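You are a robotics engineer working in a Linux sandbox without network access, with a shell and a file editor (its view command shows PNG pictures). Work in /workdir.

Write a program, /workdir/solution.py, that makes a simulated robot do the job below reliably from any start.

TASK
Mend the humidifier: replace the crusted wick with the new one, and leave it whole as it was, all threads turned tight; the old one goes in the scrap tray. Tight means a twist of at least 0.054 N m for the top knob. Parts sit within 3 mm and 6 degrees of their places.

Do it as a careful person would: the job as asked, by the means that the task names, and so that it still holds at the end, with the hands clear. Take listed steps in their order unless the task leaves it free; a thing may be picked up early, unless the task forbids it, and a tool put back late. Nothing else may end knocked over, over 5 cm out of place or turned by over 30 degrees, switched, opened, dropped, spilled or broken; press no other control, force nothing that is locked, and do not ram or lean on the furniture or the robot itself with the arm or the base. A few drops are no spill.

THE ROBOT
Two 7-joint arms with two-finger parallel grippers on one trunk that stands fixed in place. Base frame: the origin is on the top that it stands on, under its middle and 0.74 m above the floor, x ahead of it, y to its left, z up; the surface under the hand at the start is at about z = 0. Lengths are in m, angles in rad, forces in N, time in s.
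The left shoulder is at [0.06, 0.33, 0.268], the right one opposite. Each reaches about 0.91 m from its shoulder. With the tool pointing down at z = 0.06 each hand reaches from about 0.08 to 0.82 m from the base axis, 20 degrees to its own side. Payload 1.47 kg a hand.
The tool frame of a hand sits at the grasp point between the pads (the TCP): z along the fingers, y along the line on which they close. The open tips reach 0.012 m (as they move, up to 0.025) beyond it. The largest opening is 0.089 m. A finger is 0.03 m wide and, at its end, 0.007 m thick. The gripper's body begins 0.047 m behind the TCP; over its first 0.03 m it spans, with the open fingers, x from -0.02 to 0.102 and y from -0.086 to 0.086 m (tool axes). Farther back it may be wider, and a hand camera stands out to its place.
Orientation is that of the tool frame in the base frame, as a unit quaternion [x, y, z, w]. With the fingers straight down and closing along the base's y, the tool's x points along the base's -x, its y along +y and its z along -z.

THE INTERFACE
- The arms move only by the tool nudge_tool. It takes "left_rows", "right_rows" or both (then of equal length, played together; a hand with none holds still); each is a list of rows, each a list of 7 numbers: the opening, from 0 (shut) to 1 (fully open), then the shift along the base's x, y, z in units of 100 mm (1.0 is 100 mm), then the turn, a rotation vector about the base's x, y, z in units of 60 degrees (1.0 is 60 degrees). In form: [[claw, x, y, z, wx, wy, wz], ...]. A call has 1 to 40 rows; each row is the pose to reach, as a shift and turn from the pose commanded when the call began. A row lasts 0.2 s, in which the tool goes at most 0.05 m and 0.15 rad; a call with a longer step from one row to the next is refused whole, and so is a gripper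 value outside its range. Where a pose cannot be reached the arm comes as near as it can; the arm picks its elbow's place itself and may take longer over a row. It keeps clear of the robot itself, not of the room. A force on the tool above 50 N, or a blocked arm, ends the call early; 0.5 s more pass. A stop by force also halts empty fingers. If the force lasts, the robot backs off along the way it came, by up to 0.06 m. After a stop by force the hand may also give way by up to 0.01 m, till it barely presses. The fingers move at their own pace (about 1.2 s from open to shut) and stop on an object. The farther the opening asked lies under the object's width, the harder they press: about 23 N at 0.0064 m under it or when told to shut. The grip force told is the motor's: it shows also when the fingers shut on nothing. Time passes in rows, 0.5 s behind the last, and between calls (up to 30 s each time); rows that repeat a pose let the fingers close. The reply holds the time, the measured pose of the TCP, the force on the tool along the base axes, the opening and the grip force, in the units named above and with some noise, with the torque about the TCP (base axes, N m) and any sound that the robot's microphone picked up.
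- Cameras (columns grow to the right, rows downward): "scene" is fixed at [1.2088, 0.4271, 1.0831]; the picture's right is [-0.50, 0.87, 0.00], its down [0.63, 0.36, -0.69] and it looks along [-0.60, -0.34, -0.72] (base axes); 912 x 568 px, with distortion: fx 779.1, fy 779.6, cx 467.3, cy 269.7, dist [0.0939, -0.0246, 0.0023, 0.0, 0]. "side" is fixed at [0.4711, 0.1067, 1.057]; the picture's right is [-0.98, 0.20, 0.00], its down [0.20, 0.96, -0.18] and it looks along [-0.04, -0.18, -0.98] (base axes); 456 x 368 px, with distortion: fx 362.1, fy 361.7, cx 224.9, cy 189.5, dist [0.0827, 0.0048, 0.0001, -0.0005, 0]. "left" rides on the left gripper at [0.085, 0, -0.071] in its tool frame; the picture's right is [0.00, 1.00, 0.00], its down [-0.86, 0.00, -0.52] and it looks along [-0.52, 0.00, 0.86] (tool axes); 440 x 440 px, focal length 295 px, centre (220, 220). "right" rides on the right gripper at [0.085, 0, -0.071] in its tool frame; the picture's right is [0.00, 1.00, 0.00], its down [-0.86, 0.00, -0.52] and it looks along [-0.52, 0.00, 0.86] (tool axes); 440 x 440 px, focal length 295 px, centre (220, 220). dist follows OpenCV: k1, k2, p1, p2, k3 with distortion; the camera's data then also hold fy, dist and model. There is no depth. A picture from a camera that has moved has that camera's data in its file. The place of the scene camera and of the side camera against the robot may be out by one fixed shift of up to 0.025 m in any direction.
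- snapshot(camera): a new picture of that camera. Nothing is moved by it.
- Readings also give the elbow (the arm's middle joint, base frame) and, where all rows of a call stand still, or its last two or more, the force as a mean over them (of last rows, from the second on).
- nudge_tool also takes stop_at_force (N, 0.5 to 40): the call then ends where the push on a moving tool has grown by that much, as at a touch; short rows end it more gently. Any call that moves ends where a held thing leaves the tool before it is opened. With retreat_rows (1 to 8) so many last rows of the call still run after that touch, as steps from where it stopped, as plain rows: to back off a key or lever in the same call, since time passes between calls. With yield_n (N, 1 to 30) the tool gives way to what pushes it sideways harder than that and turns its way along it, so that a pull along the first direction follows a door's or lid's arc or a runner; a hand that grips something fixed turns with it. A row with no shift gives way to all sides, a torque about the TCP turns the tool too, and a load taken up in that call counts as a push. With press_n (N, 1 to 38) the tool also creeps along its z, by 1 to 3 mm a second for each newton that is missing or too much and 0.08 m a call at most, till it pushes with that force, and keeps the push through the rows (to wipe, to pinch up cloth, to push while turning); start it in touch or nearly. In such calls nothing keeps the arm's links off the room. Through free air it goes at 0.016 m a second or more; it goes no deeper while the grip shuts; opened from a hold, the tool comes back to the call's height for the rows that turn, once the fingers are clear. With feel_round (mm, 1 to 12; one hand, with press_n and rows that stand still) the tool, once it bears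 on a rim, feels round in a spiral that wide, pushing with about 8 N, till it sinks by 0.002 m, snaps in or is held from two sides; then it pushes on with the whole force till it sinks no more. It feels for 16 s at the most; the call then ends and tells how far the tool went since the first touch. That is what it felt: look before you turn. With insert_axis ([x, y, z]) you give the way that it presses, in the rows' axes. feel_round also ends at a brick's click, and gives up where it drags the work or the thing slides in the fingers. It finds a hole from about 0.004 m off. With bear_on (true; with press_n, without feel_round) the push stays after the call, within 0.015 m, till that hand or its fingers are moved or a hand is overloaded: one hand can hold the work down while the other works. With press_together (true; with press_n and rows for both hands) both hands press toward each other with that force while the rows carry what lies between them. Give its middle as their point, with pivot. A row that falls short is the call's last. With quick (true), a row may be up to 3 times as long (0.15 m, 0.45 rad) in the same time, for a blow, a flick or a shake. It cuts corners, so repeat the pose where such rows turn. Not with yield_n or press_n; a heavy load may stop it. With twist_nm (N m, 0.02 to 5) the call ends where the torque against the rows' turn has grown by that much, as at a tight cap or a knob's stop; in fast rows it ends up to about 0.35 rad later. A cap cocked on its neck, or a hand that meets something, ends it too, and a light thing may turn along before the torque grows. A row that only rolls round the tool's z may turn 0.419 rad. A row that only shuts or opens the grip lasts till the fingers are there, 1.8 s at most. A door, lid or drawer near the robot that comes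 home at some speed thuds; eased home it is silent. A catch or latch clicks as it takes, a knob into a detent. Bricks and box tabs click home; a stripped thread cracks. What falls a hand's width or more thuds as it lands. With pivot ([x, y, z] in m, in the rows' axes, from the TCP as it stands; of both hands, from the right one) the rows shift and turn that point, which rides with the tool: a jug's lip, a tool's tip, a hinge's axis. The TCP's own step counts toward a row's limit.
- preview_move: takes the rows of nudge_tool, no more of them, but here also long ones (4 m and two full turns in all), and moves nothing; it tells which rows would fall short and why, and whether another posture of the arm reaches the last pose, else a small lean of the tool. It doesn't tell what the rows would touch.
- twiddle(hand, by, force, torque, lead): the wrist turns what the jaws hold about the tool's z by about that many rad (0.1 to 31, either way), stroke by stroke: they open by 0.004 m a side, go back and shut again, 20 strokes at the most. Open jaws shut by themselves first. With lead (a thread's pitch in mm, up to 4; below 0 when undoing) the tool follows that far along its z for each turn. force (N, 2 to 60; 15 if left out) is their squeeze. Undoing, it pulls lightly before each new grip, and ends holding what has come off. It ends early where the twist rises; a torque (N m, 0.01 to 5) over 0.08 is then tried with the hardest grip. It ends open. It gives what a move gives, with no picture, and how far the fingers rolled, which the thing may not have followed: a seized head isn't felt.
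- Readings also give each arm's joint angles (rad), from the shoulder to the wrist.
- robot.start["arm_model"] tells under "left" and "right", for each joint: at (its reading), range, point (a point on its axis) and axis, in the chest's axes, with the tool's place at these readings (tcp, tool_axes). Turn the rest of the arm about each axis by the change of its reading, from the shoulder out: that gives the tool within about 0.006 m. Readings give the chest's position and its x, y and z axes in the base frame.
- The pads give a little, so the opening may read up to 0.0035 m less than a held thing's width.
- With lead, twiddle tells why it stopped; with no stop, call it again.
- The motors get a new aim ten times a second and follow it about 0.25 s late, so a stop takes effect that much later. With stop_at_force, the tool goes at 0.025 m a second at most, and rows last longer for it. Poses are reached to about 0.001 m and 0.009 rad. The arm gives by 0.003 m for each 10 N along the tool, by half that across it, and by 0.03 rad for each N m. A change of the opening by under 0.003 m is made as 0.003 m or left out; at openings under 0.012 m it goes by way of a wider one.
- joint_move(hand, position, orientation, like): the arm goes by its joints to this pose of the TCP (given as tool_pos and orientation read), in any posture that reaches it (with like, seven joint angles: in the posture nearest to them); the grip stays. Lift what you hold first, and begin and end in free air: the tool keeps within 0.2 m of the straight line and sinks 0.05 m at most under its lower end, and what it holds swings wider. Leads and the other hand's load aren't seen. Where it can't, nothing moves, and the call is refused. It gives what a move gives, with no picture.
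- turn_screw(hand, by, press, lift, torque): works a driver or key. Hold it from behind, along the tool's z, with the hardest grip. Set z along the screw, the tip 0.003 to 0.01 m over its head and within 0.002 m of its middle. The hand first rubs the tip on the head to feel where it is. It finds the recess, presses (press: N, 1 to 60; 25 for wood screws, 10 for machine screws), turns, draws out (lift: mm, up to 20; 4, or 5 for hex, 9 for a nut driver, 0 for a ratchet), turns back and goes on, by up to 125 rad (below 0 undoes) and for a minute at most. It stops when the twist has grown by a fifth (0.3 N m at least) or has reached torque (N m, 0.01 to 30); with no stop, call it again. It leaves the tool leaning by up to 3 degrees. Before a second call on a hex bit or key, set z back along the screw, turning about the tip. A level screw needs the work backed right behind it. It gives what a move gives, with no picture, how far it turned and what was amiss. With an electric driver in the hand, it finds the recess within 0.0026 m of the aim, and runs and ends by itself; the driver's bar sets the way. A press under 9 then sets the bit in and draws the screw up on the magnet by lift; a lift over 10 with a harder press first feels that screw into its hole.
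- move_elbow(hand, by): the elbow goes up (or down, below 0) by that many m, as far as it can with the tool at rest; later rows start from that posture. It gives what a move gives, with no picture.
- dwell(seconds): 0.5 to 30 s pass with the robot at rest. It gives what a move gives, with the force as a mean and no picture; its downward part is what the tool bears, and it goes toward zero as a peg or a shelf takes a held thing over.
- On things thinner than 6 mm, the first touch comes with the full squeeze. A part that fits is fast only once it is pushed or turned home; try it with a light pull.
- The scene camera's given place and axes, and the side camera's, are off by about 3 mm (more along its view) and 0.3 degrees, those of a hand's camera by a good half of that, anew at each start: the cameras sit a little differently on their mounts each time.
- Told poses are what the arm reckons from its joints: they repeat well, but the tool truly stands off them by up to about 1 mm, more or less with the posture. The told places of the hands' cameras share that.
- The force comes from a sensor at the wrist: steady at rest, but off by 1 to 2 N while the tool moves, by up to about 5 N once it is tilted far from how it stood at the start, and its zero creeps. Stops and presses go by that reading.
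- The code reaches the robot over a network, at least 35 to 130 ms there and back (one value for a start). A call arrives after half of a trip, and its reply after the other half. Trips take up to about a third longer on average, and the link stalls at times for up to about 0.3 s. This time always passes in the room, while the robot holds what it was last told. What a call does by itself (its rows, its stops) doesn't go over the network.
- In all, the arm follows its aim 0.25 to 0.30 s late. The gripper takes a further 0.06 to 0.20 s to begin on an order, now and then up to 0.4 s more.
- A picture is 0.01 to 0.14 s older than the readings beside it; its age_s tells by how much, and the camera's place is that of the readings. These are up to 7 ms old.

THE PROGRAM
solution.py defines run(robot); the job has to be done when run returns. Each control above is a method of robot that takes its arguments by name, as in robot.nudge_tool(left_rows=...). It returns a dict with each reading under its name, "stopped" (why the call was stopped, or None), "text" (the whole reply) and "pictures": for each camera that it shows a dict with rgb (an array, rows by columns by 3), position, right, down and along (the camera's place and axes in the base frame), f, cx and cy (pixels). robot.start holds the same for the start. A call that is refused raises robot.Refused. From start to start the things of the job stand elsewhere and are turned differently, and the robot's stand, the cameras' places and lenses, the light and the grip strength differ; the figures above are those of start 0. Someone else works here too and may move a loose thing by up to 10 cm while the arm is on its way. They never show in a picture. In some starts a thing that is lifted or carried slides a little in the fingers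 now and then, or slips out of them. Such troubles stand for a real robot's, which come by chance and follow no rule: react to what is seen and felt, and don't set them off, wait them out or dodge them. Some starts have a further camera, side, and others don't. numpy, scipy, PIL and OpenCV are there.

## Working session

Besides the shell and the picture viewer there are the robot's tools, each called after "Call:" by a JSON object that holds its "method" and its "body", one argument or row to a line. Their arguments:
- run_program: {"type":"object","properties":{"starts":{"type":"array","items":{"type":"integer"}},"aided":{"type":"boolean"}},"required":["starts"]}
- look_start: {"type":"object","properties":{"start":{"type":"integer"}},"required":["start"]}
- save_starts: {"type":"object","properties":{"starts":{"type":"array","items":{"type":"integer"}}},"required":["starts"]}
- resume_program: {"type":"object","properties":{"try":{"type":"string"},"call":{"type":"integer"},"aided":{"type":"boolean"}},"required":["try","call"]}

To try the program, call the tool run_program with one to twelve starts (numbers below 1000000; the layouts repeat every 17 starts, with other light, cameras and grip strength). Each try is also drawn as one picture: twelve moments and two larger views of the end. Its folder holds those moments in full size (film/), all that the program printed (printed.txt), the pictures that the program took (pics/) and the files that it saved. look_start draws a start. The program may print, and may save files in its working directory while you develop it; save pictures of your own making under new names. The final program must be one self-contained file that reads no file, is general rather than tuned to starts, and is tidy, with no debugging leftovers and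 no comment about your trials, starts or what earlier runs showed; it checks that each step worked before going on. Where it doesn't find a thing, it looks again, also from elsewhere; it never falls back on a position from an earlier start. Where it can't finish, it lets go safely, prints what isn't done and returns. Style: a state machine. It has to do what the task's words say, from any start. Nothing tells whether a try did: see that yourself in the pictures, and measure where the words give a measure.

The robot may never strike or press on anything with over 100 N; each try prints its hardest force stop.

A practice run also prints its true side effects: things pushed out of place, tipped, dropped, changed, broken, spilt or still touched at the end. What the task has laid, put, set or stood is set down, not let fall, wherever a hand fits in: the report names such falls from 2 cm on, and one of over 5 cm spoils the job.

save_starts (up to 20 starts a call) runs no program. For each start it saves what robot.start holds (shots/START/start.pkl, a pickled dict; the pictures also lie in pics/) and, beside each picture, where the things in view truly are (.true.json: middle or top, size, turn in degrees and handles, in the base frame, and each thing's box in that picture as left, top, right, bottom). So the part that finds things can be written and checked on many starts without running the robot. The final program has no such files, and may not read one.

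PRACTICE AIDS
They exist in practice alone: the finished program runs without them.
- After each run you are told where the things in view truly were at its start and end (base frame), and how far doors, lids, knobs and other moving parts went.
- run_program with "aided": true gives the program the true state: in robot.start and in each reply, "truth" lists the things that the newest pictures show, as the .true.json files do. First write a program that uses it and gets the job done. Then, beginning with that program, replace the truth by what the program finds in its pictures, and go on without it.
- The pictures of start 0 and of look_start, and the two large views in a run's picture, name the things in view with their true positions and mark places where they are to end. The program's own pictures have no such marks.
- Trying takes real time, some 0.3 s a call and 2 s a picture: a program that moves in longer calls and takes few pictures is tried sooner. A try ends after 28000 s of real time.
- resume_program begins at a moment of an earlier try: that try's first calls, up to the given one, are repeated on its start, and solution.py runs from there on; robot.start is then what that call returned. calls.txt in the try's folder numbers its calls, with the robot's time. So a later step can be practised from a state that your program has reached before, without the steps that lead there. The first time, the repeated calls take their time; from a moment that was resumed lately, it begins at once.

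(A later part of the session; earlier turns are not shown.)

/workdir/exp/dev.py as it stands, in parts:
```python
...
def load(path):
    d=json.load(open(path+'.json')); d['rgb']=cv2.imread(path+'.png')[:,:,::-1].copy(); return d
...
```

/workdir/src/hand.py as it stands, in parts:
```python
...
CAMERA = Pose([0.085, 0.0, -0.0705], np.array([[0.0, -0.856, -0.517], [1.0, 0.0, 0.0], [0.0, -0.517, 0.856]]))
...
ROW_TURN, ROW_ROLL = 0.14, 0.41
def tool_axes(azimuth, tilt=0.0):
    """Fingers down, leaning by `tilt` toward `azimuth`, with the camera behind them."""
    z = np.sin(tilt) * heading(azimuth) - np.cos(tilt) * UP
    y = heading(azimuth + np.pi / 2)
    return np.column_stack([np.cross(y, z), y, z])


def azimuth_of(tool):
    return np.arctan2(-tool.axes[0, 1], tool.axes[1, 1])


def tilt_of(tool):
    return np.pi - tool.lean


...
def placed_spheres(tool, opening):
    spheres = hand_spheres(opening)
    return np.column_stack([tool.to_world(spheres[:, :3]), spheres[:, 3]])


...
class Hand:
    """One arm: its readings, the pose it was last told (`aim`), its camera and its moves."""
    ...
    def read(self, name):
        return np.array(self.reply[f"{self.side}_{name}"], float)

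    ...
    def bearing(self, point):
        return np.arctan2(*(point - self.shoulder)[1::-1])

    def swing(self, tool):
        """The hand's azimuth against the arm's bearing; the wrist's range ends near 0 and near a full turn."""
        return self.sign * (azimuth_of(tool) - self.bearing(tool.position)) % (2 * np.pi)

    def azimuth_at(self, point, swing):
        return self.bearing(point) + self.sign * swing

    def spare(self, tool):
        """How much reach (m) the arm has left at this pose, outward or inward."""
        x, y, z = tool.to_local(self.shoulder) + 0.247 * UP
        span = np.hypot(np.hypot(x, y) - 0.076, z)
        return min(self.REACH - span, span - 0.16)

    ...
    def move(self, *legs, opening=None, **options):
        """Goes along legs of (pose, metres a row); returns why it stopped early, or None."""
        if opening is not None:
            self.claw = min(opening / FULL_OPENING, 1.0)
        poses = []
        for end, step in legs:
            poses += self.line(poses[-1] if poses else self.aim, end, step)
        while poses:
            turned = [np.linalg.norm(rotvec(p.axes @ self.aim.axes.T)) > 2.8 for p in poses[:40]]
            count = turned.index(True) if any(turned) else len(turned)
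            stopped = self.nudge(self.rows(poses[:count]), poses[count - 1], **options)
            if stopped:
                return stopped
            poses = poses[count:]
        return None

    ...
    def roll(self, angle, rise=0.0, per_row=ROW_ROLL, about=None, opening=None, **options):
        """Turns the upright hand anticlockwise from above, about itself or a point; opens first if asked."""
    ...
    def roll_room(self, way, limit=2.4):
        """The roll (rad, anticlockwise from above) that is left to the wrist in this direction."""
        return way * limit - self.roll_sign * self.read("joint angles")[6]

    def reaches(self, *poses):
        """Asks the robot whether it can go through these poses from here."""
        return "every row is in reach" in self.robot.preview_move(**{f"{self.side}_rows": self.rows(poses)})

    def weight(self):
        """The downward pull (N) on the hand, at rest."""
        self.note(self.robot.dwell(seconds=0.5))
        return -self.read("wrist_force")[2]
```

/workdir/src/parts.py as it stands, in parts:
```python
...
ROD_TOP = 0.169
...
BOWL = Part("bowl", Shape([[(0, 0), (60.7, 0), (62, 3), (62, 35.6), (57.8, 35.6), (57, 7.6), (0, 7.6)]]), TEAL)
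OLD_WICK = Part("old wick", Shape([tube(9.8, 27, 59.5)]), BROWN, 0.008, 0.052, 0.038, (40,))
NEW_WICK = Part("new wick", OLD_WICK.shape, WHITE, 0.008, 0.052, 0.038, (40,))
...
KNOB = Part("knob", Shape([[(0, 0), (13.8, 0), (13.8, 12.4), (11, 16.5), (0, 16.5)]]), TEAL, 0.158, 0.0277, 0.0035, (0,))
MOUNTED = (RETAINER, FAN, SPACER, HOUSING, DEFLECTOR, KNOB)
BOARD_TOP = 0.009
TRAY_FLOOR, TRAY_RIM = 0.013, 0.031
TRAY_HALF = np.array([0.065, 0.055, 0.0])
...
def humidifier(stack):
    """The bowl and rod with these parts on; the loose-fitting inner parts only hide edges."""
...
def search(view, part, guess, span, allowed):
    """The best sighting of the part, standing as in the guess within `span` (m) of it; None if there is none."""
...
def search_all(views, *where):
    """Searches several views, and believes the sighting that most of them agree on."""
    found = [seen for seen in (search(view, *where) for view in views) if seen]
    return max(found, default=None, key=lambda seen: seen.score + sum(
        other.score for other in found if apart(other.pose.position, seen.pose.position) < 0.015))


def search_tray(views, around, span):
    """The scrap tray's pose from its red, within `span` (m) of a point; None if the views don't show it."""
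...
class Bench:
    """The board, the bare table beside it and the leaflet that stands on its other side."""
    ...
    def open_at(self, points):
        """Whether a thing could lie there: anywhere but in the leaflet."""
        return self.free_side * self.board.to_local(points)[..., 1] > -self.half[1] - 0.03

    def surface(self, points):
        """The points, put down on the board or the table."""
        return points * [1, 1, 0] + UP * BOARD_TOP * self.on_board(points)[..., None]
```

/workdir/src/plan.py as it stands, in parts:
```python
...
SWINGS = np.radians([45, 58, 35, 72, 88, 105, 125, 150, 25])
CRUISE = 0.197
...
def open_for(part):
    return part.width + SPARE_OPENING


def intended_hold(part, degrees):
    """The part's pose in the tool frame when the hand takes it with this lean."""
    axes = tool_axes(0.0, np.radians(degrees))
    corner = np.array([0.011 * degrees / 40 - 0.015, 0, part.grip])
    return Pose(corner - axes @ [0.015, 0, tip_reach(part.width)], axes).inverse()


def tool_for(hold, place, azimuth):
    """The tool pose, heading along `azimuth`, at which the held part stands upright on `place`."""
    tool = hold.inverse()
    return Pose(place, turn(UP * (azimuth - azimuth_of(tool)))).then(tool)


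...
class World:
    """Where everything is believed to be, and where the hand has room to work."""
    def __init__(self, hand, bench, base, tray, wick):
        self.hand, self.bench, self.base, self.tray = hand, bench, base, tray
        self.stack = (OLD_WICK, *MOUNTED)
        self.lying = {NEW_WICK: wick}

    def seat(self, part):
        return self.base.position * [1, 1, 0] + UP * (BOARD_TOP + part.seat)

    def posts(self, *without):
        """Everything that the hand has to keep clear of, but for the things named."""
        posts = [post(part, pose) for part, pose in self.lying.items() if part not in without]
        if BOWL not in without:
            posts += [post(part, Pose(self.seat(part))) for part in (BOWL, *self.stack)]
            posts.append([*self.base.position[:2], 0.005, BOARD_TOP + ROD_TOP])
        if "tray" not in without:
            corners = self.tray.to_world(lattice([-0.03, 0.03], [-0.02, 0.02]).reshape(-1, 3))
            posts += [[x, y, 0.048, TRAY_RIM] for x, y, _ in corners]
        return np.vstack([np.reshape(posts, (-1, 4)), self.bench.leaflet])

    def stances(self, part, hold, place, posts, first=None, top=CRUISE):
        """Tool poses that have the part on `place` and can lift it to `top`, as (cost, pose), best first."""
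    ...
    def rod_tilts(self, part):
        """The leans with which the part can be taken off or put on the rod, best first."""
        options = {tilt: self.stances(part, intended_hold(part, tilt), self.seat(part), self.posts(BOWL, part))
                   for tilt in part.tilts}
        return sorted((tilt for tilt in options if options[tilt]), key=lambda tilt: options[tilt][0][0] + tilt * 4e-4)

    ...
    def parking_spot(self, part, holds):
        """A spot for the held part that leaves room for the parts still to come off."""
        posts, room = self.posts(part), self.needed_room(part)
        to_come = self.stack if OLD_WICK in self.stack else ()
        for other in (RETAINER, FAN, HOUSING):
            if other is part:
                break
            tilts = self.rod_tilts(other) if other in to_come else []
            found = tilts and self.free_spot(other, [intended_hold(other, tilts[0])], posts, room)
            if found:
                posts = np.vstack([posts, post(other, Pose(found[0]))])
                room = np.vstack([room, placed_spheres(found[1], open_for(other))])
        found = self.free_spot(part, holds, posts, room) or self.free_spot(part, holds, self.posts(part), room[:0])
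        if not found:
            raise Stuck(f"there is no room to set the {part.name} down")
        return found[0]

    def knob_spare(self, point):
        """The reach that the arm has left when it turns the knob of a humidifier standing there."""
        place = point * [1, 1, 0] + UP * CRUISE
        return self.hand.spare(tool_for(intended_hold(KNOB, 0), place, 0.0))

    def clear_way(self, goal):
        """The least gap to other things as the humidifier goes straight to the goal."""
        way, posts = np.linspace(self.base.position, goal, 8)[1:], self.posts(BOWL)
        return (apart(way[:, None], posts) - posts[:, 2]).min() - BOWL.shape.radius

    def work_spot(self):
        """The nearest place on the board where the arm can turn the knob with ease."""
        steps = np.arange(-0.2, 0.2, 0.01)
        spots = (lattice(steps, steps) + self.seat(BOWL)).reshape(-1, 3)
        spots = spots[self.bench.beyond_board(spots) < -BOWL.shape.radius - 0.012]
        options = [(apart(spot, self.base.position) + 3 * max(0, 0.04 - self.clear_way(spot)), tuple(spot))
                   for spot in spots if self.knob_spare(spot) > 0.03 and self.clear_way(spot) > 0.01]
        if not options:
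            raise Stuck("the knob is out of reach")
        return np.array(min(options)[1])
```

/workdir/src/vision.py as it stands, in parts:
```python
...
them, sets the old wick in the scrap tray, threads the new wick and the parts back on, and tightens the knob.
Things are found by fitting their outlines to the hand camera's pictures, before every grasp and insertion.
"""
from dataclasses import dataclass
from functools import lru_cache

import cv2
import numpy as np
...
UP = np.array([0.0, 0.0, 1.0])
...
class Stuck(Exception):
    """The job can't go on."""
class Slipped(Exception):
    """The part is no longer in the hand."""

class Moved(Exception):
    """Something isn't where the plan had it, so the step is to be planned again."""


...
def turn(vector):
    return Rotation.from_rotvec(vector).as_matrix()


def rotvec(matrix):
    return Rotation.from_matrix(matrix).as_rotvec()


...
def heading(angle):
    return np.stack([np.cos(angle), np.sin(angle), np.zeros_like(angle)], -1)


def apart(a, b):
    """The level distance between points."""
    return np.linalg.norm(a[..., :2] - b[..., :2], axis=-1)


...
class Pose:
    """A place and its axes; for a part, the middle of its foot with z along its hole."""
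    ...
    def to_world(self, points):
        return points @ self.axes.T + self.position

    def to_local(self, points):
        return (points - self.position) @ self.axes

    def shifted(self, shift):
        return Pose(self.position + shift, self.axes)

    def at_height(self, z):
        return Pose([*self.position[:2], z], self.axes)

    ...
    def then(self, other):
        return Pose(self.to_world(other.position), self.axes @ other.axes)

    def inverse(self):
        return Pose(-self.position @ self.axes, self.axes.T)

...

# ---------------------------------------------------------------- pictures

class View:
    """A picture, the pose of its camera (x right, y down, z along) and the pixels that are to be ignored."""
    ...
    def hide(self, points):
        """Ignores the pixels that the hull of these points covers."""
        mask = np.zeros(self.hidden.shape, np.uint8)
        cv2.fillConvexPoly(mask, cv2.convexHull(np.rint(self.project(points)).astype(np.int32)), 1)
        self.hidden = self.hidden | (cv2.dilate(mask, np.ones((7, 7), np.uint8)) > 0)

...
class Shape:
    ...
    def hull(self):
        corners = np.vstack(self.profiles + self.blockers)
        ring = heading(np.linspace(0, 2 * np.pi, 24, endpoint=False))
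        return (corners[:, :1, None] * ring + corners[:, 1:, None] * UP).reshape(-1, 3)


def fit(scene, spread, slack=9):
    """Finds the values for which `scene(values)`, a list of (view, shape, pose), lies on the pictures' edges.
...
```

```bash
cd /workdir; tail -40 runs/008_start0/printed.txt | cut -c1-220; tail -30 runs/009_start0/printed.txt | cut -c1-220; tail -20 runs/010_start0/printed.txt | cut -c1-220; python3 -c "
import json,glob
d=json.load(open(glob.glob('shots/0/pics/*scene.true.json')[0]))
for t in (d if isinstance(d,list) else d['things']): print(t)"
```

```text
left_orientation: [0.825, 0.566, -0.009, 0.001]
left_wrist_force: [0.3, -1.0, 0.0]
left_wrist_torque: [0.01, 0.04, 0.0]
left_opening: 0.0273
left_grip_force: 22.7
left_joint angles: [0.949, 0.251, -0.323, 1.829, 0.11, 1.08, 1.785]
left_elbow: [0.1439, 0.2409, 0.5391]
right_tool_pos: [0.2501, -0.2497, 0.36]
right_orientation: [-0.001, 1.0, -0.001, -0.002]
right_wrist_force: [0.6, 0.4, 0.2]
right_wrist_torque: [-0.06, 0.09, 0.0]
right_opening: 0.0888
right_grip_force: 0.0
right_joint angles: [0.887, -0.958, -0.243, 2.353, -0.199, 1.733, -2.429]
right_elbow: [-0.0632, -0.5009, 0.4781]
left joints allow a turn about the tool's z of: [4.887, -1.745]
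chest position: [0.0002, 0.0002, 0.2681]
chest axes: [[1.0, 0.0, 0.0], [0.0, 1.0, 0.0], [0.0, 0.0, 1.0]]
stopped in row 3 (left hand): the torque grew by the amount asked; the commanded pose is now the measured one
time_s: 239.9
left_tool_pos: [0.4803, 0.0015, 0.1978]
left_orientation: [0.825, 0.566, -0.01, 0.0]
left_wrist_force: [0.6, -0.6, 0.3]
left_mean force: [0.56, -0.71, 0.14]
left_wrist_torque: [0.0, 0.1, -0.01]
left_opening: 0.0273
left_grip_force: 23.6
left_joint angles: [0.949, 0.251, -0.323, 1.827, 0.11, 1.084, 1.785]
left_elbow: [0.1439, 0.2409, 0.5391]
right_tool_pos: [0.2501, -0.2497, 0.36]
right_orientation: [-0.001, 1.0, -0.001, -0.002]
right_wrist_force: [0.6, 0.3, 0.3]
right_mean force: [0.58, 0.36, 0.39]
right_wrist_torque: [-0.05, 0.09, 0.0]
right_opening: 0.0888
right_grip_force: 0.2
right_joint angles: [0.887, -0.958, -0.243, 2.353, -0.199, 1.733, -2.429]
right_elbow: [-0.0632, -0.5009, 0.4781]
chest position: [0.0002, 0.0002, 0.2681]
chest axes: [[1.0, 0.0, 0.0], [0.0, 1.0, 0.0], [0.0, 0.0, 1.0]]
shut 280.0 [480.7  -1.5 195.9] [0.4, -1.1, 0.2] [0.01, 0.03, 0.0] 0.0276 q1 1.075 q7 2.314
step 281.1 [480.4  -1.2 195.9] [-2.0, -1.1, 0.4] [0.05, 0.16, -0.01] 0.0276 q1 1.068 q7 1.81
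step 282.1 [480.2  -1.2 195.8] [-1.9, -0.9, 0.6] [0.02, 0.02, 0.0] 0.0276 q1 1.007 q7 1.332
step 283.1 [480.   -0.6 195.8] [-2.1, -0.4, 0.2] [0.01, 0.02, 0.0] 0.0273 q1 0.949 q7 0.85
step 284.1 [480.5  -0.3 195.8] [-2.1, -0.1, 0.1] [-0.03, 0.02, -0.01] 0.0273 q1 0.89 q7 0.36
step 285.1 [480.7  -0.  195.6] [-2.0, 1.2, 0.6] [0.13, 0.03, 0.0] 0.0273 q1 0.833 q7 -0.131
step 286.1 [481.1  -0.3 195.6] [-1.6, 1.1, 0.1] [0.04, 0.04, 0.0] 0.0273 q1 0.778 q7 -0.609
step 287.1 [480.6  -0.4 195.3] [-0.2, 1.7, 0.0] [0.03, -0.04, 0.01] 0.0273 q1 0.724 q7 -1.098
step 288.1 [480.9  -0.2 195.1] [0.2, 0.6, -0.1] [0.03, -0.01, 0.0] 0.0273 q1 0.731 q7 -1.602
step 289.1 [480.9  -0.6 194.9] [-0.2, -0.1, 0.1] [0.03, -0.01, 0.01] 0.0273 q1 0.674 q7 -2.093
   bowl [0.481, -0.001] 84.0 knob [0.168, 0.187] -145.0 rel 131.0
shut 294.7 [480.5  -0.8 194.8] [-1.5, -0.4, 0.1] [0.02, 0.03, 0.0] 0.0279 q1 1.082 q7 2.306
step 295.8 [480.7  -0.8 194.8] [-2.0, -1.2, 0.3] [0.03, 0.11, 0.01] 0.0279 q1 1.021 q7 1.819
step 296.8 [480.8  -0.7 194.7] [-1.5, -1.0, 0.1] [0.12, 0.09, -0.01] 0.0279 q1 1.016 q7 1.316
step 297.8 [480.8  -0.9 194.5] [-1.0, -1.0, -0.1] [0.08, 0.0, -0.01] 0.0279 q1 0.956 q7 0.836
step 298.8 [480.9  -0.9 194.5] [-1.1, -1.3, 0.1] [0.09, 0.01, 0.01] 0.0279 q1 0.901 q7 0.356
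step 299.8 [481.1  -0.6 194.5] [-0.8, -0.9, 0.0] [0.09, -0.05, 0.0] 0.0276 q1 0.841 q7 -0.138
step 300.8 [480.8  -0.9 194.3] [-1.3, -0.8, 0.1] [0.06, -0.05, 0.01] 0.0276 q1 0.785 q7 -0.62
step 301.8 [480.9  -1.  194.2] [-1.1, -0.5, 0.0] [-0.08, -0.08, -0.01] 0.0276 q1 0.73 q7 -1.112
step 302.8 [480.9  -0.8 194.1] [-1.4, -0.1, -0.1] [-0.02, -0.02, -0.01] 0.0276 q1 0.674 q7 -1.593
step 303.8 [481.8  -0.  194. ] [0.5, 1.2, 0.2] [-0.01, -0.01, 0.0] 0.0276 q1 0.679 q7 -2.101
   bowl [0.482, 0.0] 83.0 knob [0.167, 0.186] -44.0 rel 233.0
shut 309.6 [482.2  -0.4 193.5] [-0.4, -0.6, 0.0] [0.01, 0.02, -0.01] 0.0276 q1 1.07 q7 2.3
step 310.6 [481.7  -0.4 193.4] [-0.8, -0.1, 0.2] [0.01, 0.05, 0.01] 0.0276 q1 1.061 q7 1.808
step 311.6 [481.5  -0.2 193.2] [-0.6, -0.1, 0.2] [0.01, 0.04, 0.01] 0.0276 q1 1.0 q7 1.321
step 312.6 [481.7  -0.2 193.3] [-1.8, 1.5, 0.9] [0.09, 0.04, 0.0] 0.0276 q1 0.941 q7 0.84
step 313.7 [481.6   0.3 193.1] [-2.0, 1.8, 0.7] [0.13, 0.03, 0.01] 0.0276 q1 0.881 q7 0.354
step 314.7 [482.3   0.1 193.1] [-1.3, 2.2, 0.7] [0.11, 0.04, 0.01] 0.0276 q1 0.824 q7 -0.136
step 315.8 [482.8   0.2 193. ] [0.1, 2.4, 0.2] [0.12, -0.04, 0.04] 0.0276 q1 0.766 q7 -0.627
   bowl [0.483, 0.0] 82.0 knob [0.167, 0.186] 145.0 rel 63.0
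    [0.06, 0.05] []
   bowl [0.483, 0.0] 82.0 knob [0.167, 0.185] 128.0 rel 46.0
step 331.0 [481.7  -2.8 189.6] [-2.9, 1.5, 8.9] [0.09, 0.1, 0.13] 0.0276 q1 0.672 q7 -1.407
    [0.09, 0.08] []
   bowl [0.483, 0.0] 82.0 knob [0.167, 0.185] 128.0 rel 46.0
step 334.3 [482.6  -2.6 188.5] [-2.9, 1.9, 11.0] [0.06, 0.09, 0.26] 0.0267 q1 0.651 q7 -1.59
    [0.22, 0.18] []
   bowl [0.485, 0.0] 80.0 knob [0.167, 0.185] 126.0 rel 46.0
step 337.5 [482.4  -2.3 186.9] [-1.0, 0.6, 9.5] [0.09, 0.03, 0.27] 0.0276 q1 0.627 q7 -1.787
    [0.2, 0.16] []
   bowl [0.486, 0.0] 78.0 knob [0.167, 0.185] 124.0 rel 46.0
step 340.8 [482.   -2.  185.3] [-3.0, 2.4, 9.1] [0.06, 0.05, 0.15] 0.0276 q1 0.604 q7 -1.984
    [0.05, -0.03] []
   bowl [0.486, 0.0] 78.0 knob [0.167, 0.185] 124.0 rel 46.0
step 344.1 [483.6  -2.  184.1] [0.7, 1.0, 8.8] [0.14, 0.05, 0.28] 0.0267 q1 0.579 q7 -2.175
    [0.19, 0.12] []
   bowl [0.488, -0.001] 75.0 knob [0.167, 0.185] 121.0 rel 46.0
step 347.3 [483.5  -1.2 182.5] [-1.9, 2.4, 10.6] [0.1, 0.03, 0.25] 0.0276 q1 0.555 q7 -2.37
    [0.16, 0.06] []
   bowl [0.488, -0.001] 75.0 knob [0.167, 0.185] 121.0 rel 46.0
{'name': 'humidifier water bowl', 'centre': [0.479, 0.002, 0.094], 'size': [0.124, 0.124, 0.169], 'yaw': 177.0, 'tilt': 0, 'foot_top_z': [0.009, 0.178], 'box': [421, 326, 493, 361]}
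{'name': 'new wick', 'centre': [0.264, -0.163, 0.039], 'size': [0.054, 0.054, 0.06], 'yaw': 168.0, 'tilt': 0, 'foot_top_z': [0.009, 0.069], 'box': [425, 195, 453, 237]}
{'name': 'wick retainer', 'centre': [0.479, 0.002, 0.085], 'size': [0.058, 0.058, 0.015], 'yaw': 177.0, 'tilt': 0, 'foot_top_z': [0.077, 0.092]}
{'name': 'fan cartridge', 'centre': [0.479, 0.002, 0.104], 'size': [0.076, 0.078, 0.024], 'yaw': 177.0, 'tilt': 0, 'foot_top_z': [0.092, 0.116], 'box': [435, 292, 479, 304]}
{'name': 'humidifier housing', 'centre': [0.479, 0.002, 0.094], 'size': [0.124, 0.124, 0.11], 'yaw': 177.0, 'tilt': 0, 'foot_top_z': [0.039, 0.149], 'box': [420, 271, 494, 349]}
{'name': 'air deflector', 'centre': [0.479, 0.002, 0.157], 'size': [0.08, 0.08, 0.017], 'yaw': 177.0, 'tilt': 0, 'foot_top_z': [0.149, 0.166], 'box': [432, 261, 481, 297]}
{'name': 'top knob', 'centre': [0.479, 0.002, 0.176], 'size': [0.028, 0.028, 0.018], 'yaw': 177.0, 'tilt': 0, 'foot_top_z': [0.167, 0.185], 'box': [447, 259, 465, 277]}
{'name': 'scrap', 'top': [0.283, 0.055, 0.013], 'size': [0.124, 0.104], 'yaw': -180.0}
{'name': 'scrap tray', 'centre': [0.283, 0.055, 0.02], 'size': [0.13, 0.11, 0.022], 'yaw': -180.0, 'tilt': 0, 'foot_top_z': [0.009, 0.031], 'box': [495, 235, 574, 303]}
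{'name': 'humidifier project board', 'centre': [0.488, -0.029, 0.005], 'size': [0.6, 0.33, 0.009], 'yaw': -180.0, 'tilt': 0, 'foot_top_z': [0.0, 0.009], 'box': [250, 203, 595, 521]}
{'name': 'humidifier leaflet', 'centre': [0.617, -0.32, 0.133], 'size': [0.42, 0.193, 0.265], 'yaw': -177.0, 'tilt': 0, 'foot_top_z': [0.0, 0.265], 'box': [94, 123, 369, 435]}
```

```bash
cd /workdir; cat > src/worker.py <<'EOF'


# ---------------------------------------------------------------- looking, taking and putting

FAST, CARRY, SLOW, FEEL = 0.04, 0.03, 0.015, 0.002     # metres a row
TOUCH = 3.5
NEAR = 0.05
TIP = BOARD_TOP + ROD_TOP
PROBES = [np.zeros(3)] * 2 + [r * heading(a + 500 * r) for r, count in ((0.0016, 6), (0.003, 9))
                              for a in np.arange(count) * 2 * np.pi / count]


class Worker:
    """The working hand with what it holds; each skill checks its own outcome."""

    def __init__(self, hand, world):
        self.hand, self.world = hand, world
        self.held = self.hold = None
        self.azimuths = {}

    # moving

    def held_pose(self):
        return self.hand.pose.then(self.hold)

    def cruising(self, tool):
        """The pose, at the height where the hand and its load pass over everything."""
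        spheres = placed_spheres(tool, self.hand.opening)
        lowest = (spheres[:, 2] - spheres[:, 3]).min()
        if self.held:
            lowest = min(lowest, tool.then(self.hold).to_world(self.held.shape.hull())[:, 2].min())
        return tool.shifted(UP * (CRUISE - lowest))

    def overhead(self, tool, rise=0.0):
        """A pose in reach over this one, upright enough for the camera to see what lies below."""
        above = self.cruising(Pose(tool.position, tool_axes(azimuth_of(tool), min(tilt_of(tool), 0.25))))
        inward = -heading(self.hand.bearing(tool.position))
        options = [above.shifted(UP * rise + inward * 0.01 * k) for k in sorted(range(-20, 40), key=abs)]
        return next((pose for pose in options if self.hand.spare(pose) > 0), options[0])

    def check_hold(self):
        if self.held and self.hand.opening < self.held.width - 0.005:
            raise Slipped(f"the {self.held.name} has left the fingers")

    def go(self, *legs, **options):
        stopped = self.hand.move(*legs, **options)
        self.check_hold()
        if stopped:
            raise Moved(f"the arm was stopped: {stopped}")

    def feel(self, *legs, force=TOUCH):
        """Goes along the legs till it touches something; tells whether it did."""
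        stopped = self.hand.move(*legs, stop_at_force=force)
        self.check_hold()
        return bool(stopped)

    def rise(self):
        """The legs that lead straight up to the cruising height."""
        up = self.cruising(self.hand.aim)
        return [(up, CARRY)] * 2 if up.position[2] > self.hand.aim.position[2] + 0.004 else []

    def travel(self, goal, opening=None):
        if opening is not None and self.rise():
            self.go(*self.rise())
        self.go(*self.rise(), (goal, CARRY if self.held else FAST), opening=opening)

    def settle(self, tool):
        """Goes to the pose and makes up for what the arm's joints fall short of it."""
        self.go((tool, SLOW))
        miss = (tool.position - self.hand.pose.position) * [1, 1, 0]
        if np.linalg.norm(miss) > 0.0004:
            self.go((tool.shifted(miss), SLOW))

    def stance(self, part, hold, place, posts, first=None):
        """The best tool pose for the part at this place that the robot says it can reach."""
        for _, tool in self.world.stances(part, hold, place, posts, first)[:4]:
            if self.hand.reaches(self.cruising(self.hand.aim), self.cruising(tool), tool):
                return tool
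        return None

    # looking

    def look(self):
        """A new view; the held part is measured in it and then masked."""
        view = self.hand.look()
        if self.held:
            self.measure_hold(view)
            view.hide(self.held_pose().to_world(self.held.shape.hull()))
        return view

    def measure_hold(self, view):
        tool = self.hand.pose
        seen = sight(view, self.held, self.held_pose(), (0.003, 0.0007, 0.003), (0.025, 0.09, 0.01), tool.axes)
        if seen.sure:
            self.hold = tool.inverse().then(seen.pose)

    def lookouts(self, point):
        """Views of a point's surroundings from one side after another."""
        for aside, rise in ((0.13, 0.0), (-0.13, 0.0), (0.0, 0.1)):
            azimuth = self.hand.azimuth_at(point, SWINGS[0])
            place = point + self.hand.sign * aside * heading(azimuth + np.pi / 2)
            place = place if self.world.bench.open_at(place) else point - 0.1 * heading(azimuth)
            self.travel(self.overhead(Pose(place, tool_axes(azimuth)), rise))
            yield self.look()

    def find(self, part, guess, view):
        """Where the part stands: near the guess in this view, else wherever a search shows it."""
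        seen = sight(view, part, guess)
        if seen.sure:
            return seen.pose
        bench = self.world.bench
        for view in chain([view], self.lookouts(guess.position)):
            seen = search(view, part, guess, 0.14, bench.open_at)
            if seen:
                return sight(view, part, Pose(bench.surface(seen.pose.position), guess.axes)).pose
        raise Lost(part)

    def find_base(self, view=None):
        world, known = self.world, self.world.base
        pose = self.find(humidifier(world.stack), known, view or self.look())
        world.base = Pose(pose.to_world(UP * ROD_TOP)).at_height(BOARD_TOP)
        if apart(known.position, world.base.position) > 0.012:
            raise Moved("the humidifier stands elsewhere")

    def find_lying(self, part):
        known = self.world.lying[part]
        pose = self.find(part, known, self.look())
        self.world.lying[part] = pose = upright(pose.at_height(self.world.floor(pose.position)))
        if apart(known.position, pose.position) > 0.012:
            raise Moved(f"the {part.name} stands elsewhere")
        return pose

    def find_mounted(self, part):
        self.find_base()
        return Pose(self.world.seat(part))

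    def find_tray(self):
        known = self.world.tray
        for view in chain([self.look()], self.lookouts(known.position)):
            pose = search_tray([view], known.position, 0.24)
            if pose:
                self.world.tray = pose
                if apart(known.position, pose.position) > 0.03:
                    raise Moved("the scrap tray stands elsewhere")
                return
        raise Stuck("the scrap tray is not to be seen")

    # taking

    def take(self, part, hold, tool, find):
        """Comes down on the part, looking at it twice on the way, and grips it."""
        azimuth, opening = azimuth_of(tool), open_for(part)
        self.travel(self.overhead(tool), opening)
        tool = tool_for(hold, find(part).position, azimuth)
        above = self.cruising(tool)
        self.go((above, FAST), (tool.at_height(min(tool.position[2] + NEAR, above.position[2])), CARRY))
        pose = find(part)
        tool = tool_for(hold, pose.position, azimuth)
        if self.feel((tool.shifted(UP * 0.025), SLOW), (tool, SLOW), force=6):
            raise Moved(f"the hand met something over the {part.name}")
        self.grip(part, pose)

    def grip(self, part, pose):
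        self.hand.grip(part.width - 0.008)
        if abs(self.hand.opening - part.width) > 0.004:
            self.hand.grip(open_for(part))
            raise Moved(f"the fingers missed the {part.name}")
        hold = self.hand.pose.inverse().then(pose)
        self.held, self.hold = part, Pose(hold.position * [1, 0, 1], hold.axes)

    def lift(self):
        """Draws the held part straight up to the cruising height, and measures how it sits in the hand."""
        self.go((self.cruising(self.hand.aim), SLOW))
        self.look()

    # putting

    def let_go(self):
        """Opens the fingers and draws them up from the part; returns where it was left."""
        pose, opening = self.held_pose(), open_for(self.held)
        self.held = None
        self.go((self.hand.aim, 1), (self.hand.aim.shifted(UP * NEAR), SLOW), opening=opening)
        return pose

    def lower_onto(self, place, azimuth, force=TOUCH):
        """Lowers the held part till it bears on something; returns how far its foot is over the place."""
        tool = tool_for(self.hold, place, azimuth)
        near = tool.shifted(UP * 0.009)
        legs = [(near, SLOW)] if self.hand.aim.position[2] > near.position[2] else []
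        self.feel(*legs, (tool.shifted(-UP * 0.012), FEEL), force=force)
        return self.held_pose().position[2] - place[2]

    def set_down(self, place, azimuth):
        part, tool = self.held, tool_for(self.hold, place, azimuth)
        self.go((self.cruising(tool), CARRY), (tool.shifted(UP * NEAR), CARRY))
        if self.lower_onto(place, azimuth) > 0.012:
            raise Moved(f"something is in the way of the {part.name}")
        self.world.lying[part] = upright(self.let_go().at_height(place[2]))
        self.azimuths[part, "lying"] = azimuth
        self.find_lying(part)

    def over_rod(self, azimuth, gap, offset=0.0):
        """The tool pose that holds the mouth of the part's hole `gap` (m) over the rod's tip."""
        place = self.world.base.at_height(TIP + gap - self.held.entry).position
        return tool_for(self.hold, place + offset, azimuth)

    def aim_at_rod(self, azimuth):
        """Looks at the rod from near by and brings the held part over it."""
        above = self.cruising(self.over_rod(azimuth, 0))
        if tilt_of(above) > 0.5:
            self.go((above.shifted(-0.06 * heading(azimuth)), CARRY))
            self.find_base()
        self.go((self.cruising(self.over_rod(azimuth, 0)), CARRY))
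        self.find_base()

    def enter_rod(self, azimuth):
        """Slips the held part's hole over the rod's tip, feeling round for it if need be."""
        for attempt, offset in enumerate(PROBES):
            if attempt == 1:
                self.go(*self.rise())
                self.aim_at_rod(azimuth)
            if self.held.entry and attempt < 2:
                self.feel((self.over_rod(azimuth, 0.012), SLOW))
            self.settle(self.over_rod(azimuth, 0.004, offset))
            self.feel((self.hand.aim.shifted(-UP * 0.013), FEEL))
            if self.held_pose().to_world(UP * self.held.entry)[2] < TIP - 0.006:
                return
            self.go((self.hand.aim.shifted(UP * 0.005), SLOW))
        raise Moved(f"the {self.held.name} doesn't find the rod")

    def slide_home(self, azimuth):
        """Lowers the held part along the rod to its seat, trying a little aside where it catches."""
        part, start = self.held, self.held_pose().position
        place = np.array([*start[:2], self.world.seat(part)[2]])
        for offset in PROBES[1:9]:
            if self.lower_onto(place + offset, azimuth) < 0.003:
                return
            self.go((self.hand.aim.shifted(UP * 0.003), SLOW))
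        raise Moved(f"the {part.name} doesn't go down to its seat")
EOF
cat > src/job.py <<'EOF'


# ---------------------------------------------------------------- the job

ASSEMBLY = (NEW_WICK, *MOUNTED)
PITCH = 0.00125
THREAD_LENGTH = 0.0075
PRESS = 5
TIGHT = 0.08
UNDO, DO_UP = 1, -1


class Job:
    """The state machine: each state does one step, checks it, and returns the next state."""

    def __init__(self, robot):
        self.hands = {1: Hand(robot, "left"), -1: Hand(robot, "right")}
        self.views = [hand.look(robot.start["pictures"][hand.side]) for hand in self.hands.values()]
        self.hand = self.world = self.worker = self.home = None
        self.calibrated, self.tight = False, True

    def survey(self):
        """Finds the board and the things on it, and takes the arm that isn't needed out of the way."""
        for sign, hand in self.hands.items():
            hand.move((Pose([0.27, sign * 0.22, 0.42], tool_axes(0.0)), FAST))
            self.views.append(hand.look())
        bench = Bench(self.views)
        self.hand, idle = self.hands[bench.free_side], self.hands[-bench.free_side]
        rest = np.array([0.3, idle.sign * 0.4, 0.42])
        idle.move((Pose(rest, tool_axes(idle.azimuth_at(rest, SWINGS[0]))), FAST))
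        middle = Pose(bench.board.position)
        for along in (-0.2, 0.05, -0.1, None):
            base = search_all(self.views, humidifier((OLD_WICK, *MOUNTED)), middle, 0.33, bench.on_board)
            wick = search_all(self.views, NEW_WICK, middle, 0.33, bench.on_board)
            tray = search_tray(self.views, middle.position, 0.42)
            if base and wick and tray:
                break
            if along is None:
                raise Stuck("the humidifier, the new wick or the scrap tray is not to be seen")
            point = bench.board.to_world(np.array([along, 0, 0.33]))
            self.hand.move((Pose(point, tool_axes(self.hand.azimuth_at(point, SWINGS[0]))), FAST))
            self.views.append(self.hand.look())
        base, wick = (upright(seen.pose.at_height(BOARD_TOP)) for seen in (base, wick))
        self.world = World(self.hand, bench, base, tray, wick)
        self.worker = Worker(self.hand, self.world)
        return self.decide

    def decide(self):
        """Picks the next step from where the parts are."""
        world, held = self.world, self.worker.held
        if held:
            return self.scrap if held is OLD_WICK else self.mount if held is self.wanted() else self.park
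        if OLD_WICK in world.stack and KNOB not in world.stack:
            return self.take_off
        if KNOB in world.stack and (OLD_WICK in world.stack or not self.tight):
            if world.knob_spare(world.base.position) < 0.012:
                return self.bring_closer
            return self.calibrate if not self.calibrated else self.unscrew if OLD_WICK in world.stack else self.screw
        if self.wanted():
            return self.fetch
        return self.put_back if self.home is not None else self.inspect

    def wanted(self):
        """The loose part that has to go to its place next, if any."""
        world = self.world
        if OLD_WICK in world.stack:
            return None
        if OLD_WICK in world.lying and not world.in_tray(world.lying[OLD_WICK].position):
            return OLD_WICK
        return ASSEMBLY[len(world.stack)] if len(world.stack) < len(ASSEMBLY) else None

    def calibrate(self):
        """Finds how the camera sits on the hand, from views of the humidifier with the wrist rolled."""
        hand, world = self.hand, self.world
        point = world.base.at_height(0.235).position - 0.025 * heading(hand.bearing(world.base.position))
        self.worker.travel(Pose(point, tool_axes(hand.azimuth_at(point, SWINGS[0]))), open_for(KNOB))
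        shots = []
        for k in range(4):
            if k:
                hand.roll(hand.sign * 1.55)
            shots.append((hand.look(), hand.pose))
            self.worker.find_base(shots[-1][0])

        def mount(values):
            return CAMERA.then(Pose(values[:3], turn(values[3:6])))

        def scene(values):
            for view, tool in shots:
                view.camera = tool.then(mount(values))
            return [(view, humidifier(world.stack).shape, world.base.shifted(values[6:])) for view, _ in shots]

        values, share = fit(scene, (0.0015, 0.0015, 0.003, 0.003, 0.003, 0.003, 0.005, 0.005, 0.0003))
        if share < 0.6:
            raise Moved("the views of the humidifier don't agree")
        hand.camera, self.calibrated = mount(values), True
        world.base = world.base.shifted(values[6:] * [1, 1, 0])
        return self.decide

    # the humidifier as a whole

    def carry_humidifier(self, goal):
        """Takes it by the tight knob and carries it just clear of the board."""
        worker, world = self.worker, self.world
        hold = intended_hold(KNOB, 25)
        far = max(world.seat(KNOB), goal + UP * KNOB.seat, key=lambda point: apart(point, self.hand.shoulder))
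        tool = worker.stance(KNOB, hold, far, world.posts(BOWL))
        if not tool:
            raise Stuck("the knob is out of reach")
        azimuth = azimuth_of(tool)
        worker.take(KNOB, hold, tool_for(hold, world.seat(KNOB), azimuth), worker.find_mounted)
        start, end = self.hand.aim, self.hand.aim.shifted(goal - world.seat(BOWL))
        try:
            worker.go((start.shifted(UP * 0.006), FEEL), (end.shifted(UP * 0.006), 0.008), (end, FEEL))
        finally:
            world.base = Pose(worker.let_go().position).at_height(BOARD_TOP)
        worker.find_base()

    def bring_closer(self):
        self.home = self.world.seat(BOWL) if self.home is None else self.home
        self.carry_humidifier(self.world.work_spot())
        return self.decide

    def put_back(self):
        if self.world.clear_way(self.home) > 0.005:
            self.carry_humidifier(self.home)
        self.home = None
        return self.decide

    # the knob

    def see_knob(self):
        """Finds the humidifier's axis, and the knob's pose on it."""
        world, view = self.world, self.hand.look()
        guess = Pose(world.seat(KNOB) + UP * world.knob_rise)
        hidden = view.hidden
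        view.hide(guess.to_world(KNOB.shape.hull()))
        self.worker.find_base(view, world.stack[:-1])
        view.hidden = hidden
        seen = sight(view, KNOB, world.base.at_height(guess.position[2]), (1e-4, 1e-4, 0.003), (0, 0, 0))
        if seen.sure:
            world.knob_rise = seen.pose.position[2] - world.seat(KNOB)[2]
        return Pose(world.seat(KNOB) + UP * world.knob_rise)

    def grip_knob(self, way):
        """Winds the open hand back for a stroke this way, and centres it on the knob."""
        hand, worker = self.hand, self.worker
        hold, place = intended_hold(KNOB, 0), self.world.seat(KNOB) + UP * self.world.knob_rise
        around = apart(hand.aim.position, place) < 0.005 and hand.aim.position[2] < place[2] + 0.035
        if not around:
            azimuth = azimuth_of(hand.aim) if tilt_of(hand.aim) < 0.02 else hand.azimuth_at(place, SWINGS[0])
            worker.travel(tool_for(hold, place + UP * 0.03, azimuth), open_for(KNOB))
        worker.held = None
        hand.roll(hand.roll_room(-way), opening=KNOB.width + 0.009)
        pose = self.see_knob()
        tool = tool_for(hold, pose.position, azimuth_of(hand.aim))
        if not around and worker.feel((tool.shifted(UP * 0.02), SLOW), (tool, SLOW), force=6):
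            raise Moved("the hand met something over the knob")
        if around:
            worker.go((tool, SLOW))
        worker.grip(KNOB, pose)

    def stroke(self, angle, **options):
        """Turns the held knob along its thread, bearing down so that the bowl stays put."""
        rise = angle * PITCH / (2 * np.pi)
        stopped = self.hand.roll(angle, rise, press_n=PRESS, **options)
        self.world.knob_rise = np.clip(self.world.knob_rise + rise, 0, THREAD_LENGTH)
        return stopped

    def knob_is_free(self):
        """Whether the held knob comes up without the humidifier's weight."""
        hand = self.hand
        slack = hand.read("wrist_force")[2]
        low = hand.aim
        self.worker.go((low.shifted(UP * 0.004), FEEL))
        pull = self.rest_force - hand.read("wrist_force")[2]
        if pull > 1.5:
            self.worker.go((low, FEEL))
        return pull <= 1.5

    def unscrew(self):
        world, turns = self.world, 0
        for _ in range(16):
            self.grip_knob(UNDO)
            self.rest_force = self.hand.read("wrist_force")[2]
            angle = self.hand.roll_room(UNDO)
            self.stroke(angle)
            turns += angle / (2 * np.pi)
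            if world.knob_rise > THREAD_LENGTH - 0.0005 and self.knob_is_free():
                world.stack, self.tight = world.stack[:-1], False
                self.worker.hold = intended_hold(KNOB, 0)
                self.worker.lift()
                self.hand.roll(self.hand.roll_room(-self.hand.sign))
                return self.decide
        raise Stuck("the knob doesn't come off")

    def start_knob(self):
        """Sets the held knob on the rod's tip and turns it till the thread has it."""
        hand, worker, world = self.hand, self.worker, self.world
        for attempt, offset in enumerate(PROBES[1:9]):
            worker.go(*worker.rise())
            hand.roll(hand.roll_room(UNDO))
            azimuth = azimuth_of(hand.aim)
            worker.aim_at_rod(azimuth)
            worker.settle(worker.over_rod(azimuth, 0.004, offset))
            worker.feel((hand.aim.shifted(-UP * 0.012), 0.0015), force=3)
            hand.roll(hand.roll_room(DO_UP), per_row=ROW_TURN, about=worker.held_pose().position, press_n=PRESS)
            worker.look()
            rise = worker.held_pose().position[2] - world.seat(KNOB)[2]
            if rise < THREAD_LENGTH + 0.0015:
                world.stack, world.knob_rise = (*world.stack, KNOB), min(rise, THREAD_LENGTH)
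                return self.screw
        raise Stuck("the knob doesn't take the thread")

    def screw(self):
        hand, world = self.hand, self.world
        for _ in range(16):
            self.grip_knob(DO_UP)
            idle_twist = hand.read("wrist_torque")[2]
            if world.knob_rise > 1.2 * PITCH:
                self.stroke(hand.roll_room(DO_UP), twist_nm=0.15)
                continue
            for _ in range(8):
                if hand.roll_room(DO_UP) > -0.3:
                    break
                if self.stroke(max(hand.roll_room(DO_UP), -4.6), per_row=0.12, twist_nm=0.06) and self.tighten(idle_twist):
                    self.worker.let_go()
                    hand.roll(hand.roll_room(-hand.sign))
                    self.see_knob()
                    if world.knob_rise > 0.002:
                        raise Stuck("the knob binds above its seat")
                    self.tight = True
                    return self.decide
        raise Stuck("the knob doesn't get tight")

    def tighten(self, idle_twist):
        """Turns on in small steps; tells whether the twist has come to what is tight."""
        hand = self.hand
        for _ in range(5):
            self.stroke(DO_UP * 0.1, per_row=0.05)
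            if hand.read("wrist_torque")[2] - idle_twist >= TIGHT:
                return True
        return False

    # the parts

    def take_off(self):
        """Lifts the topmost part off the rod."""
        worker, world = self.worker, self.world
        part = world.stack[-1]
        for tilt in world.rod_tilts(part):
            hold = intended_hold(part, tilt)
            tool = worker.stance(part, hold, world.seat(part), world.posts(BOWL))
            if tool:
                worker.take(part, hold, tool, worker.find_mounted)
                worker.azimuths[part, "rod"] = azimuth_of(tool)
                world.stack = world.stack[:-1]
                worker.lift()
                return self.decide
        raise Stuck(f"the hand can't get at the {part.name}")

    def fetch(self):
        """Picks up the loose part that is wanted next."""
        worker, world, part = self.worker, self.world, self.wanted()
        for tilt in world.rod_tilts(part) if part is not OLD_WICK else part.tilts:
            hold = intended_hold(part, tilt)
            tool = worker.stance(part, hold, world.lying[part].position, world.posts(part),
                                 worker.azimuths.get((part, "lying")))
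            if tool:
                worker.take(part, hold, tool, worker.find_lying)
                del world.lying[part]
                worker.lift()
                return self.decide
        raise Stuck(f"the hand can't get at the {part.name}")

    def park(self):
        """Sets the held part down where it can wait."""
        worker, world, part = self.worker, self.world, self.worker.held
        place = world.parking_spot(part, [worker.hold])
        tool = worker.stance(part, worker.hold, place, world.posts(part))
        if not tool:
            raise Stuck(f"there is no room to set the {part.name} down")
        worker.travel(worker.cruising(tool))
        worker.look()
        worker.set_down(place, azimuth_of(tool))
        return self.decide

    def scrap(self):
        """Sets the old wick down in the tray."""
        worker, world = self.worker, self.world
        tool = worker.stance(OLD_WICK, worker.hold, world.tray.position, world.posts("tray"))
        if not tool:
            raise Stuck("the hand can't get at the scrap tray")
        worker.travel(worker.overhead(tool))
        worker.find_tray()
        worker.set_down(world.tray.position, azimuth_of(tool))
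        return self.decide

    def mount(self):
        """Threads the held part on the rod and lowers it to its seat."""
        worker, world, part = self.worker, self.world, self.worker.held
        tool = worker.stance(part, worker.hold, world.seat(part), world.posts(BOWL), worker.azimuths.get((part, "rod")))
        if not tool:
            raise Stuck(f"the hand can't bring the {part.name} to the rod")
        azimuth = azimuth_of(tool)
        worker.travel(worker.overhead(tool))
        if part is KNOB:
            return self.start_knob
        worker.find_base()
        worker.aim_at_rod(azimuth)
        worker.enter_rod(azimuth)
        worker.slide_home(azimuth)
        worker.let_go()
        world.stack = (*world.stack, part)
        worker.find_base()
        return self.decide

    def recover(self):
        raise Stuck("a part is lost")

    def inspect(self):
        """Has a last look at the work, and takes the hand clear of it."""
        self.worker.find_base()
        self.worker.go((self.worker.overhead(self.hand.aim, 0.08), CARRY))
        print("The humidifier has its new wick and is closed; the old wick is in the scrap tray.")
        return None

    def give_up(self, reason):
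        print(f"The job is not done: {reason}.")


def run(robot):
    job = Job(robot)
    state, setbacks = job.survey, 0
    while state:
        try:
            state = state()
        except (Moved, Slipped, Lost) as trouble:
            print(f"Setback: {trouble}.")
            setbacks += 1
            state = job.give_up(trouble) if setbacks > 5 else job.decide if isinstance(trouble, Moved) else job.recover
        except (Stuck, robot.Refused) as trouble:
            state = job.give_up(trouble)
EOF
python3 - <<'EOF'
import re
p='/workdir/src/vision.py'; s=open(p).read()
s=s.replace("from functools import lru_cache\n","from functools import lru_cache\nfrom itertools import chain\n")
s=s.replace('''class Moved(Exception):''','''class Lost(Exception):
    """A part doesn't stand anywhere near its place."""

    def __init__(self, part):
        super().__init__(f"the {part.name} is not to be seen")
        self.part = part


class Moved(Exception):''')
s=s.replace('''

# ---------------------------------------------------------------- pictures''','''

def upright(pose):
    """The pose with its z straight up, turned about it as before."""
    return Pose(pose.position, turn(UP * np.arctan2(pose.axes[1, 0], pose.axes[0, 0])))


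# ---------------------------------------------------------------- pictures''')
open(p,'w').write(s)
p='/workdir/src/plan.py'; s=open(p).read()
s=s.replace('''        self.lying = {NEW_WICK: wick}
''','''        self.lying = {NEW_WICK: wick}
        self.knob_rise = 0.0
''')
s=s.replace('''    def posts(self, *without):''','''    def in_tray(self, point):
        return (np.abs(self.tray.to_local(point)) < TRAY_HALF - 0.02)[:2].all()

    def floor(self, point):
        """The height of what a thing would stand on there."""
        return TRAY_FLOOR if self.in_tray(point) else self.bench.surface(point)[2]

    def posts(self, *without):''')
open(p,'w').write(s)
p='/workdir/src/worker.py'; s=open(p).read()
s=s.replace('''    def find_base(self, view=None):
        world, known = self.world, self.world.base
        pose = self.find(humidifier(world.stack), known''','''    def find_base(self, view=None, stack=None):
        world, known = self.world, self.world.base
        pose = self.find(humidifier(stack or world.stack), known''')
open(p,'w').write(s)
p='/workdir/src/hand.py'; s=open(p).read()
s=s.replace('''        poses = []
        for end, step in legs:''','''        poses = []
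        for end, step in legs:''')
open(p,'w').write(s)
EOF
cat > build.sh <<'EOF'
#!/bin/bash
cd /workdir
cat src/vision.py src/parts.py src/hand.py src/plan.py src/worker.py src/job.py > solution.py
if [ "$1" = dev ]; then cat exp/devlog.py >> solution.py; fi
python3 -m py_compile solution.py && rm -rf __pycache__
EOF
cat > exp/devlog.py <<'EOF'


# ================= DEV LOG =================
import sys, time, pickle, traceback
np.set_printoptions(precision=1, suppress=True, linewidth=200)
TRUE = {'humidifier': 'humidifier water bowl', 'old wick': 'crusted wick', 'new wick': 'new wick', 'retainer': 'wick retainer', 'fan': 'fan cartridge',
        'spacer': 'spacer', 'housing': 'humidifier housing', 'deflector': 'air deflector', 'knob': 'top knob'}
DEV = {'calls': 0, 'pics': 0, 'truth': [], 't': 0, 'sights': [], 'quiet': 0}
def _true(name):
    for t in DEV['truth']:
        if TRUE.get(name, '?') in t['name'] and 'centre' in t: return t
def _chain(n=3):
    f = sys._getframe(2); out = []
    while f and len(out) < n:
        if f.f_code.co_name not in ('<genexpr>', '<listcomp>', 'wrapper', 'go', 'feel', 'move', 'nudge'): out.append(f.f_code.co_name)
        f = f.f_back
    return '<'.join(out)
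_sight = sight
def sight(view, part, guess, *a, **k):
    seen = _sight(view, part, guess, *a, **k)
    if DEV['quiet']: return seen
    t = _true(part.name); err = ''
    if t:
        h = t['foot_top_z']; mid = seen.pose.to_world(UP * (ROD_TOP if part.name == 'humidifier' else part.shape.height / 2))
        err = 'ERR %s z %.1f ttilt %s' % ((mid[:2] - t['centre'][:2]) * 1000, (seen.pose.position[2] - h[0]) * 1000, t['tilt'])
    print('      see p%d %s %s d%s lean %.1f e%.2f c%.2f %s [%s]' % (getattr(view, 'no', -1), part.name, seen.pose.position * 1000, (seen.pose.position - guess.position) * 1000, np.degrees(seen.pose.lean), seen.edges, seen.tint, err, _chain(3)))
    DEV['sights'].append(dict(pic=getattr(view, 'no', -1), part=part.name, cam=(view.camera.position, view.camera.axes), guess=(guess.position, guess.axes), pose=(seen.pose.position, seen.pose.axes),
                              edges=seen.edges, tint=seen.tint, true=t, why=_chain(3), stack=[p.name for p in DEV['job'].world.stack] if DEV.get('job') and DEV['job'].world else None, tool=getattr(view, 'tool', None), mat=view.mat_tone))
    return seen
_look = Hand.look
def look(self, picture=None):
    v = _look(self, picture); v.no = DEV['calls'] if picture is None else 0; v.tool = (self.pose.position, self.pose.axes, self.opening, self.side); return v
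Hand.look = look
_nudge = Hand.nudge
def nudge(self, rows, end, **o):
    st = _nudge(self, rows, end, **o); r = self.reply; snd = [l for l in r['text'].split('\n') if 'sound' in l or 'heard' in l]
    print('   %d t%.1f %s n%d p%s miss%s az%.0f sw%.0f ti%.0f F%s Tz%.2f o%.1f %s%s%s [%s]' % (DEV['calls'], r['time_s'], self.side[0], len(rows), self.pose.position * 1000, (self.pose.position - end.position) * 1000, np.degrees(azimuth_of(self.pose)), np.degrees(self.swing(self.pose)),
          np.degrees(tilt_of(self.pose)), self.read('wrist_force'), self.read('wrist_torque')[2], self.opening * 1000, ','.join(k[:5] for k in o), ' STOP:' + st[:110] if st else '', ' SOUND:%s' % snd if snd else '', _chain(2)))
    return st
Hand.nudge = nudge
def _state(name):
    f = getattr(Job, name)
    def wrapper(self, *a):
        DEV['job'] = self
        print('== %s call %d t%.0f cpu%.0f held=%s stack=%d' % (name, DEV['calls'], DEV['t'], time.process_time(), self.worker and self.worker.held and self.worker.held.name, len(self.world.stack) if self.world else -1))
        try: return f(self, *a)
        finally:
            if name == 'calibrate': m = CAMERA.inverse().then(self.hand.camera); print('   mount mm', m.position * 1000, 'mrad', rotvec(m.axes) * 1000)
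    setattr(Job, name, wrapper)
for _n in 'survey calibrate bring_closer put_back unscrew start_knob screw take_off fetch park scrap mount recover inspect'.split(): _state(_n)
class Spy:
    def __init__(self, robot): self._r = robot
    def __getattr__(self, name):
        f = getattr(self._r, name)
        if name in ('start', 'Refused') or not callable(f): return f
        def call(*a, **k):
            DEV['calls'] += 1
            rep = f(*a, **k)
            if 'truth' in rep: DEV['truth'] = rep['truth']
            DEV['t'] = rep.get('time_s', DEV['t'])
            if name == 'preview_move' and 'every row is in reach' not in rep: print('   PREVIEW', rep['text'][:300])
            return rep
        return call
_run = run
def run(robot):
    DEV['truth'] = robot.start.get('truth', [])
    try: _run(Spy(robot))
    except Exception: print(traceback.format_exc())
    print('END t', DEV['t'], 'calls', DEV['calls'], 'cpu', time.process_time())
    pickle.dump(DEV['sights'], open('sights.pkl', 'wb'))
EOF
./build.sh dev; wc -l solution.py; head -30 runs/009_start0/calls.txt | cut -c1-150; ls runs/009_start0/pics | head
```

```text
1604 solution.py
1 1.6 s nudge_tool
2 4.2 s nudge_tool
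3 4.3 s snapshot
4 7.3 s nudge_tool
5 7.3 s snapshot
6 8.6 s nudge_tool
7 8.7 s snapshot
8 8.8 s snapshot
9 11.2 s nudge_tool
10 12.6 s nudge_tool
11 12.7 s snapshot
12 13.9 s nudge_tool
13 14.0 s snapshot
14 15.2 s nudge_tool
15 15.3 s snapshot
16 16.5 s nudge_tool
17 16.6 s snapshot
18 17.8 s nudge_tool
19 17.9 s snapshot
20 19.1 s nudge_tool
21 19.2 s snapshot
22 43.7 s twiddle
23 77.6 s twiddle
24 77.7 s snapshot
25 111.4 s twiddle
26 111.5 s snapshot
27 144.8 s twiddle
28 144.9 s snapshot
29 178.8 s twiddle
30 211.2 s twiddle
065_left.json
065_left.png
071_left.json
071_left.png
077_left.json
077_left.png
082_left.json
082_left.png
096_left.json
096_left.png
```

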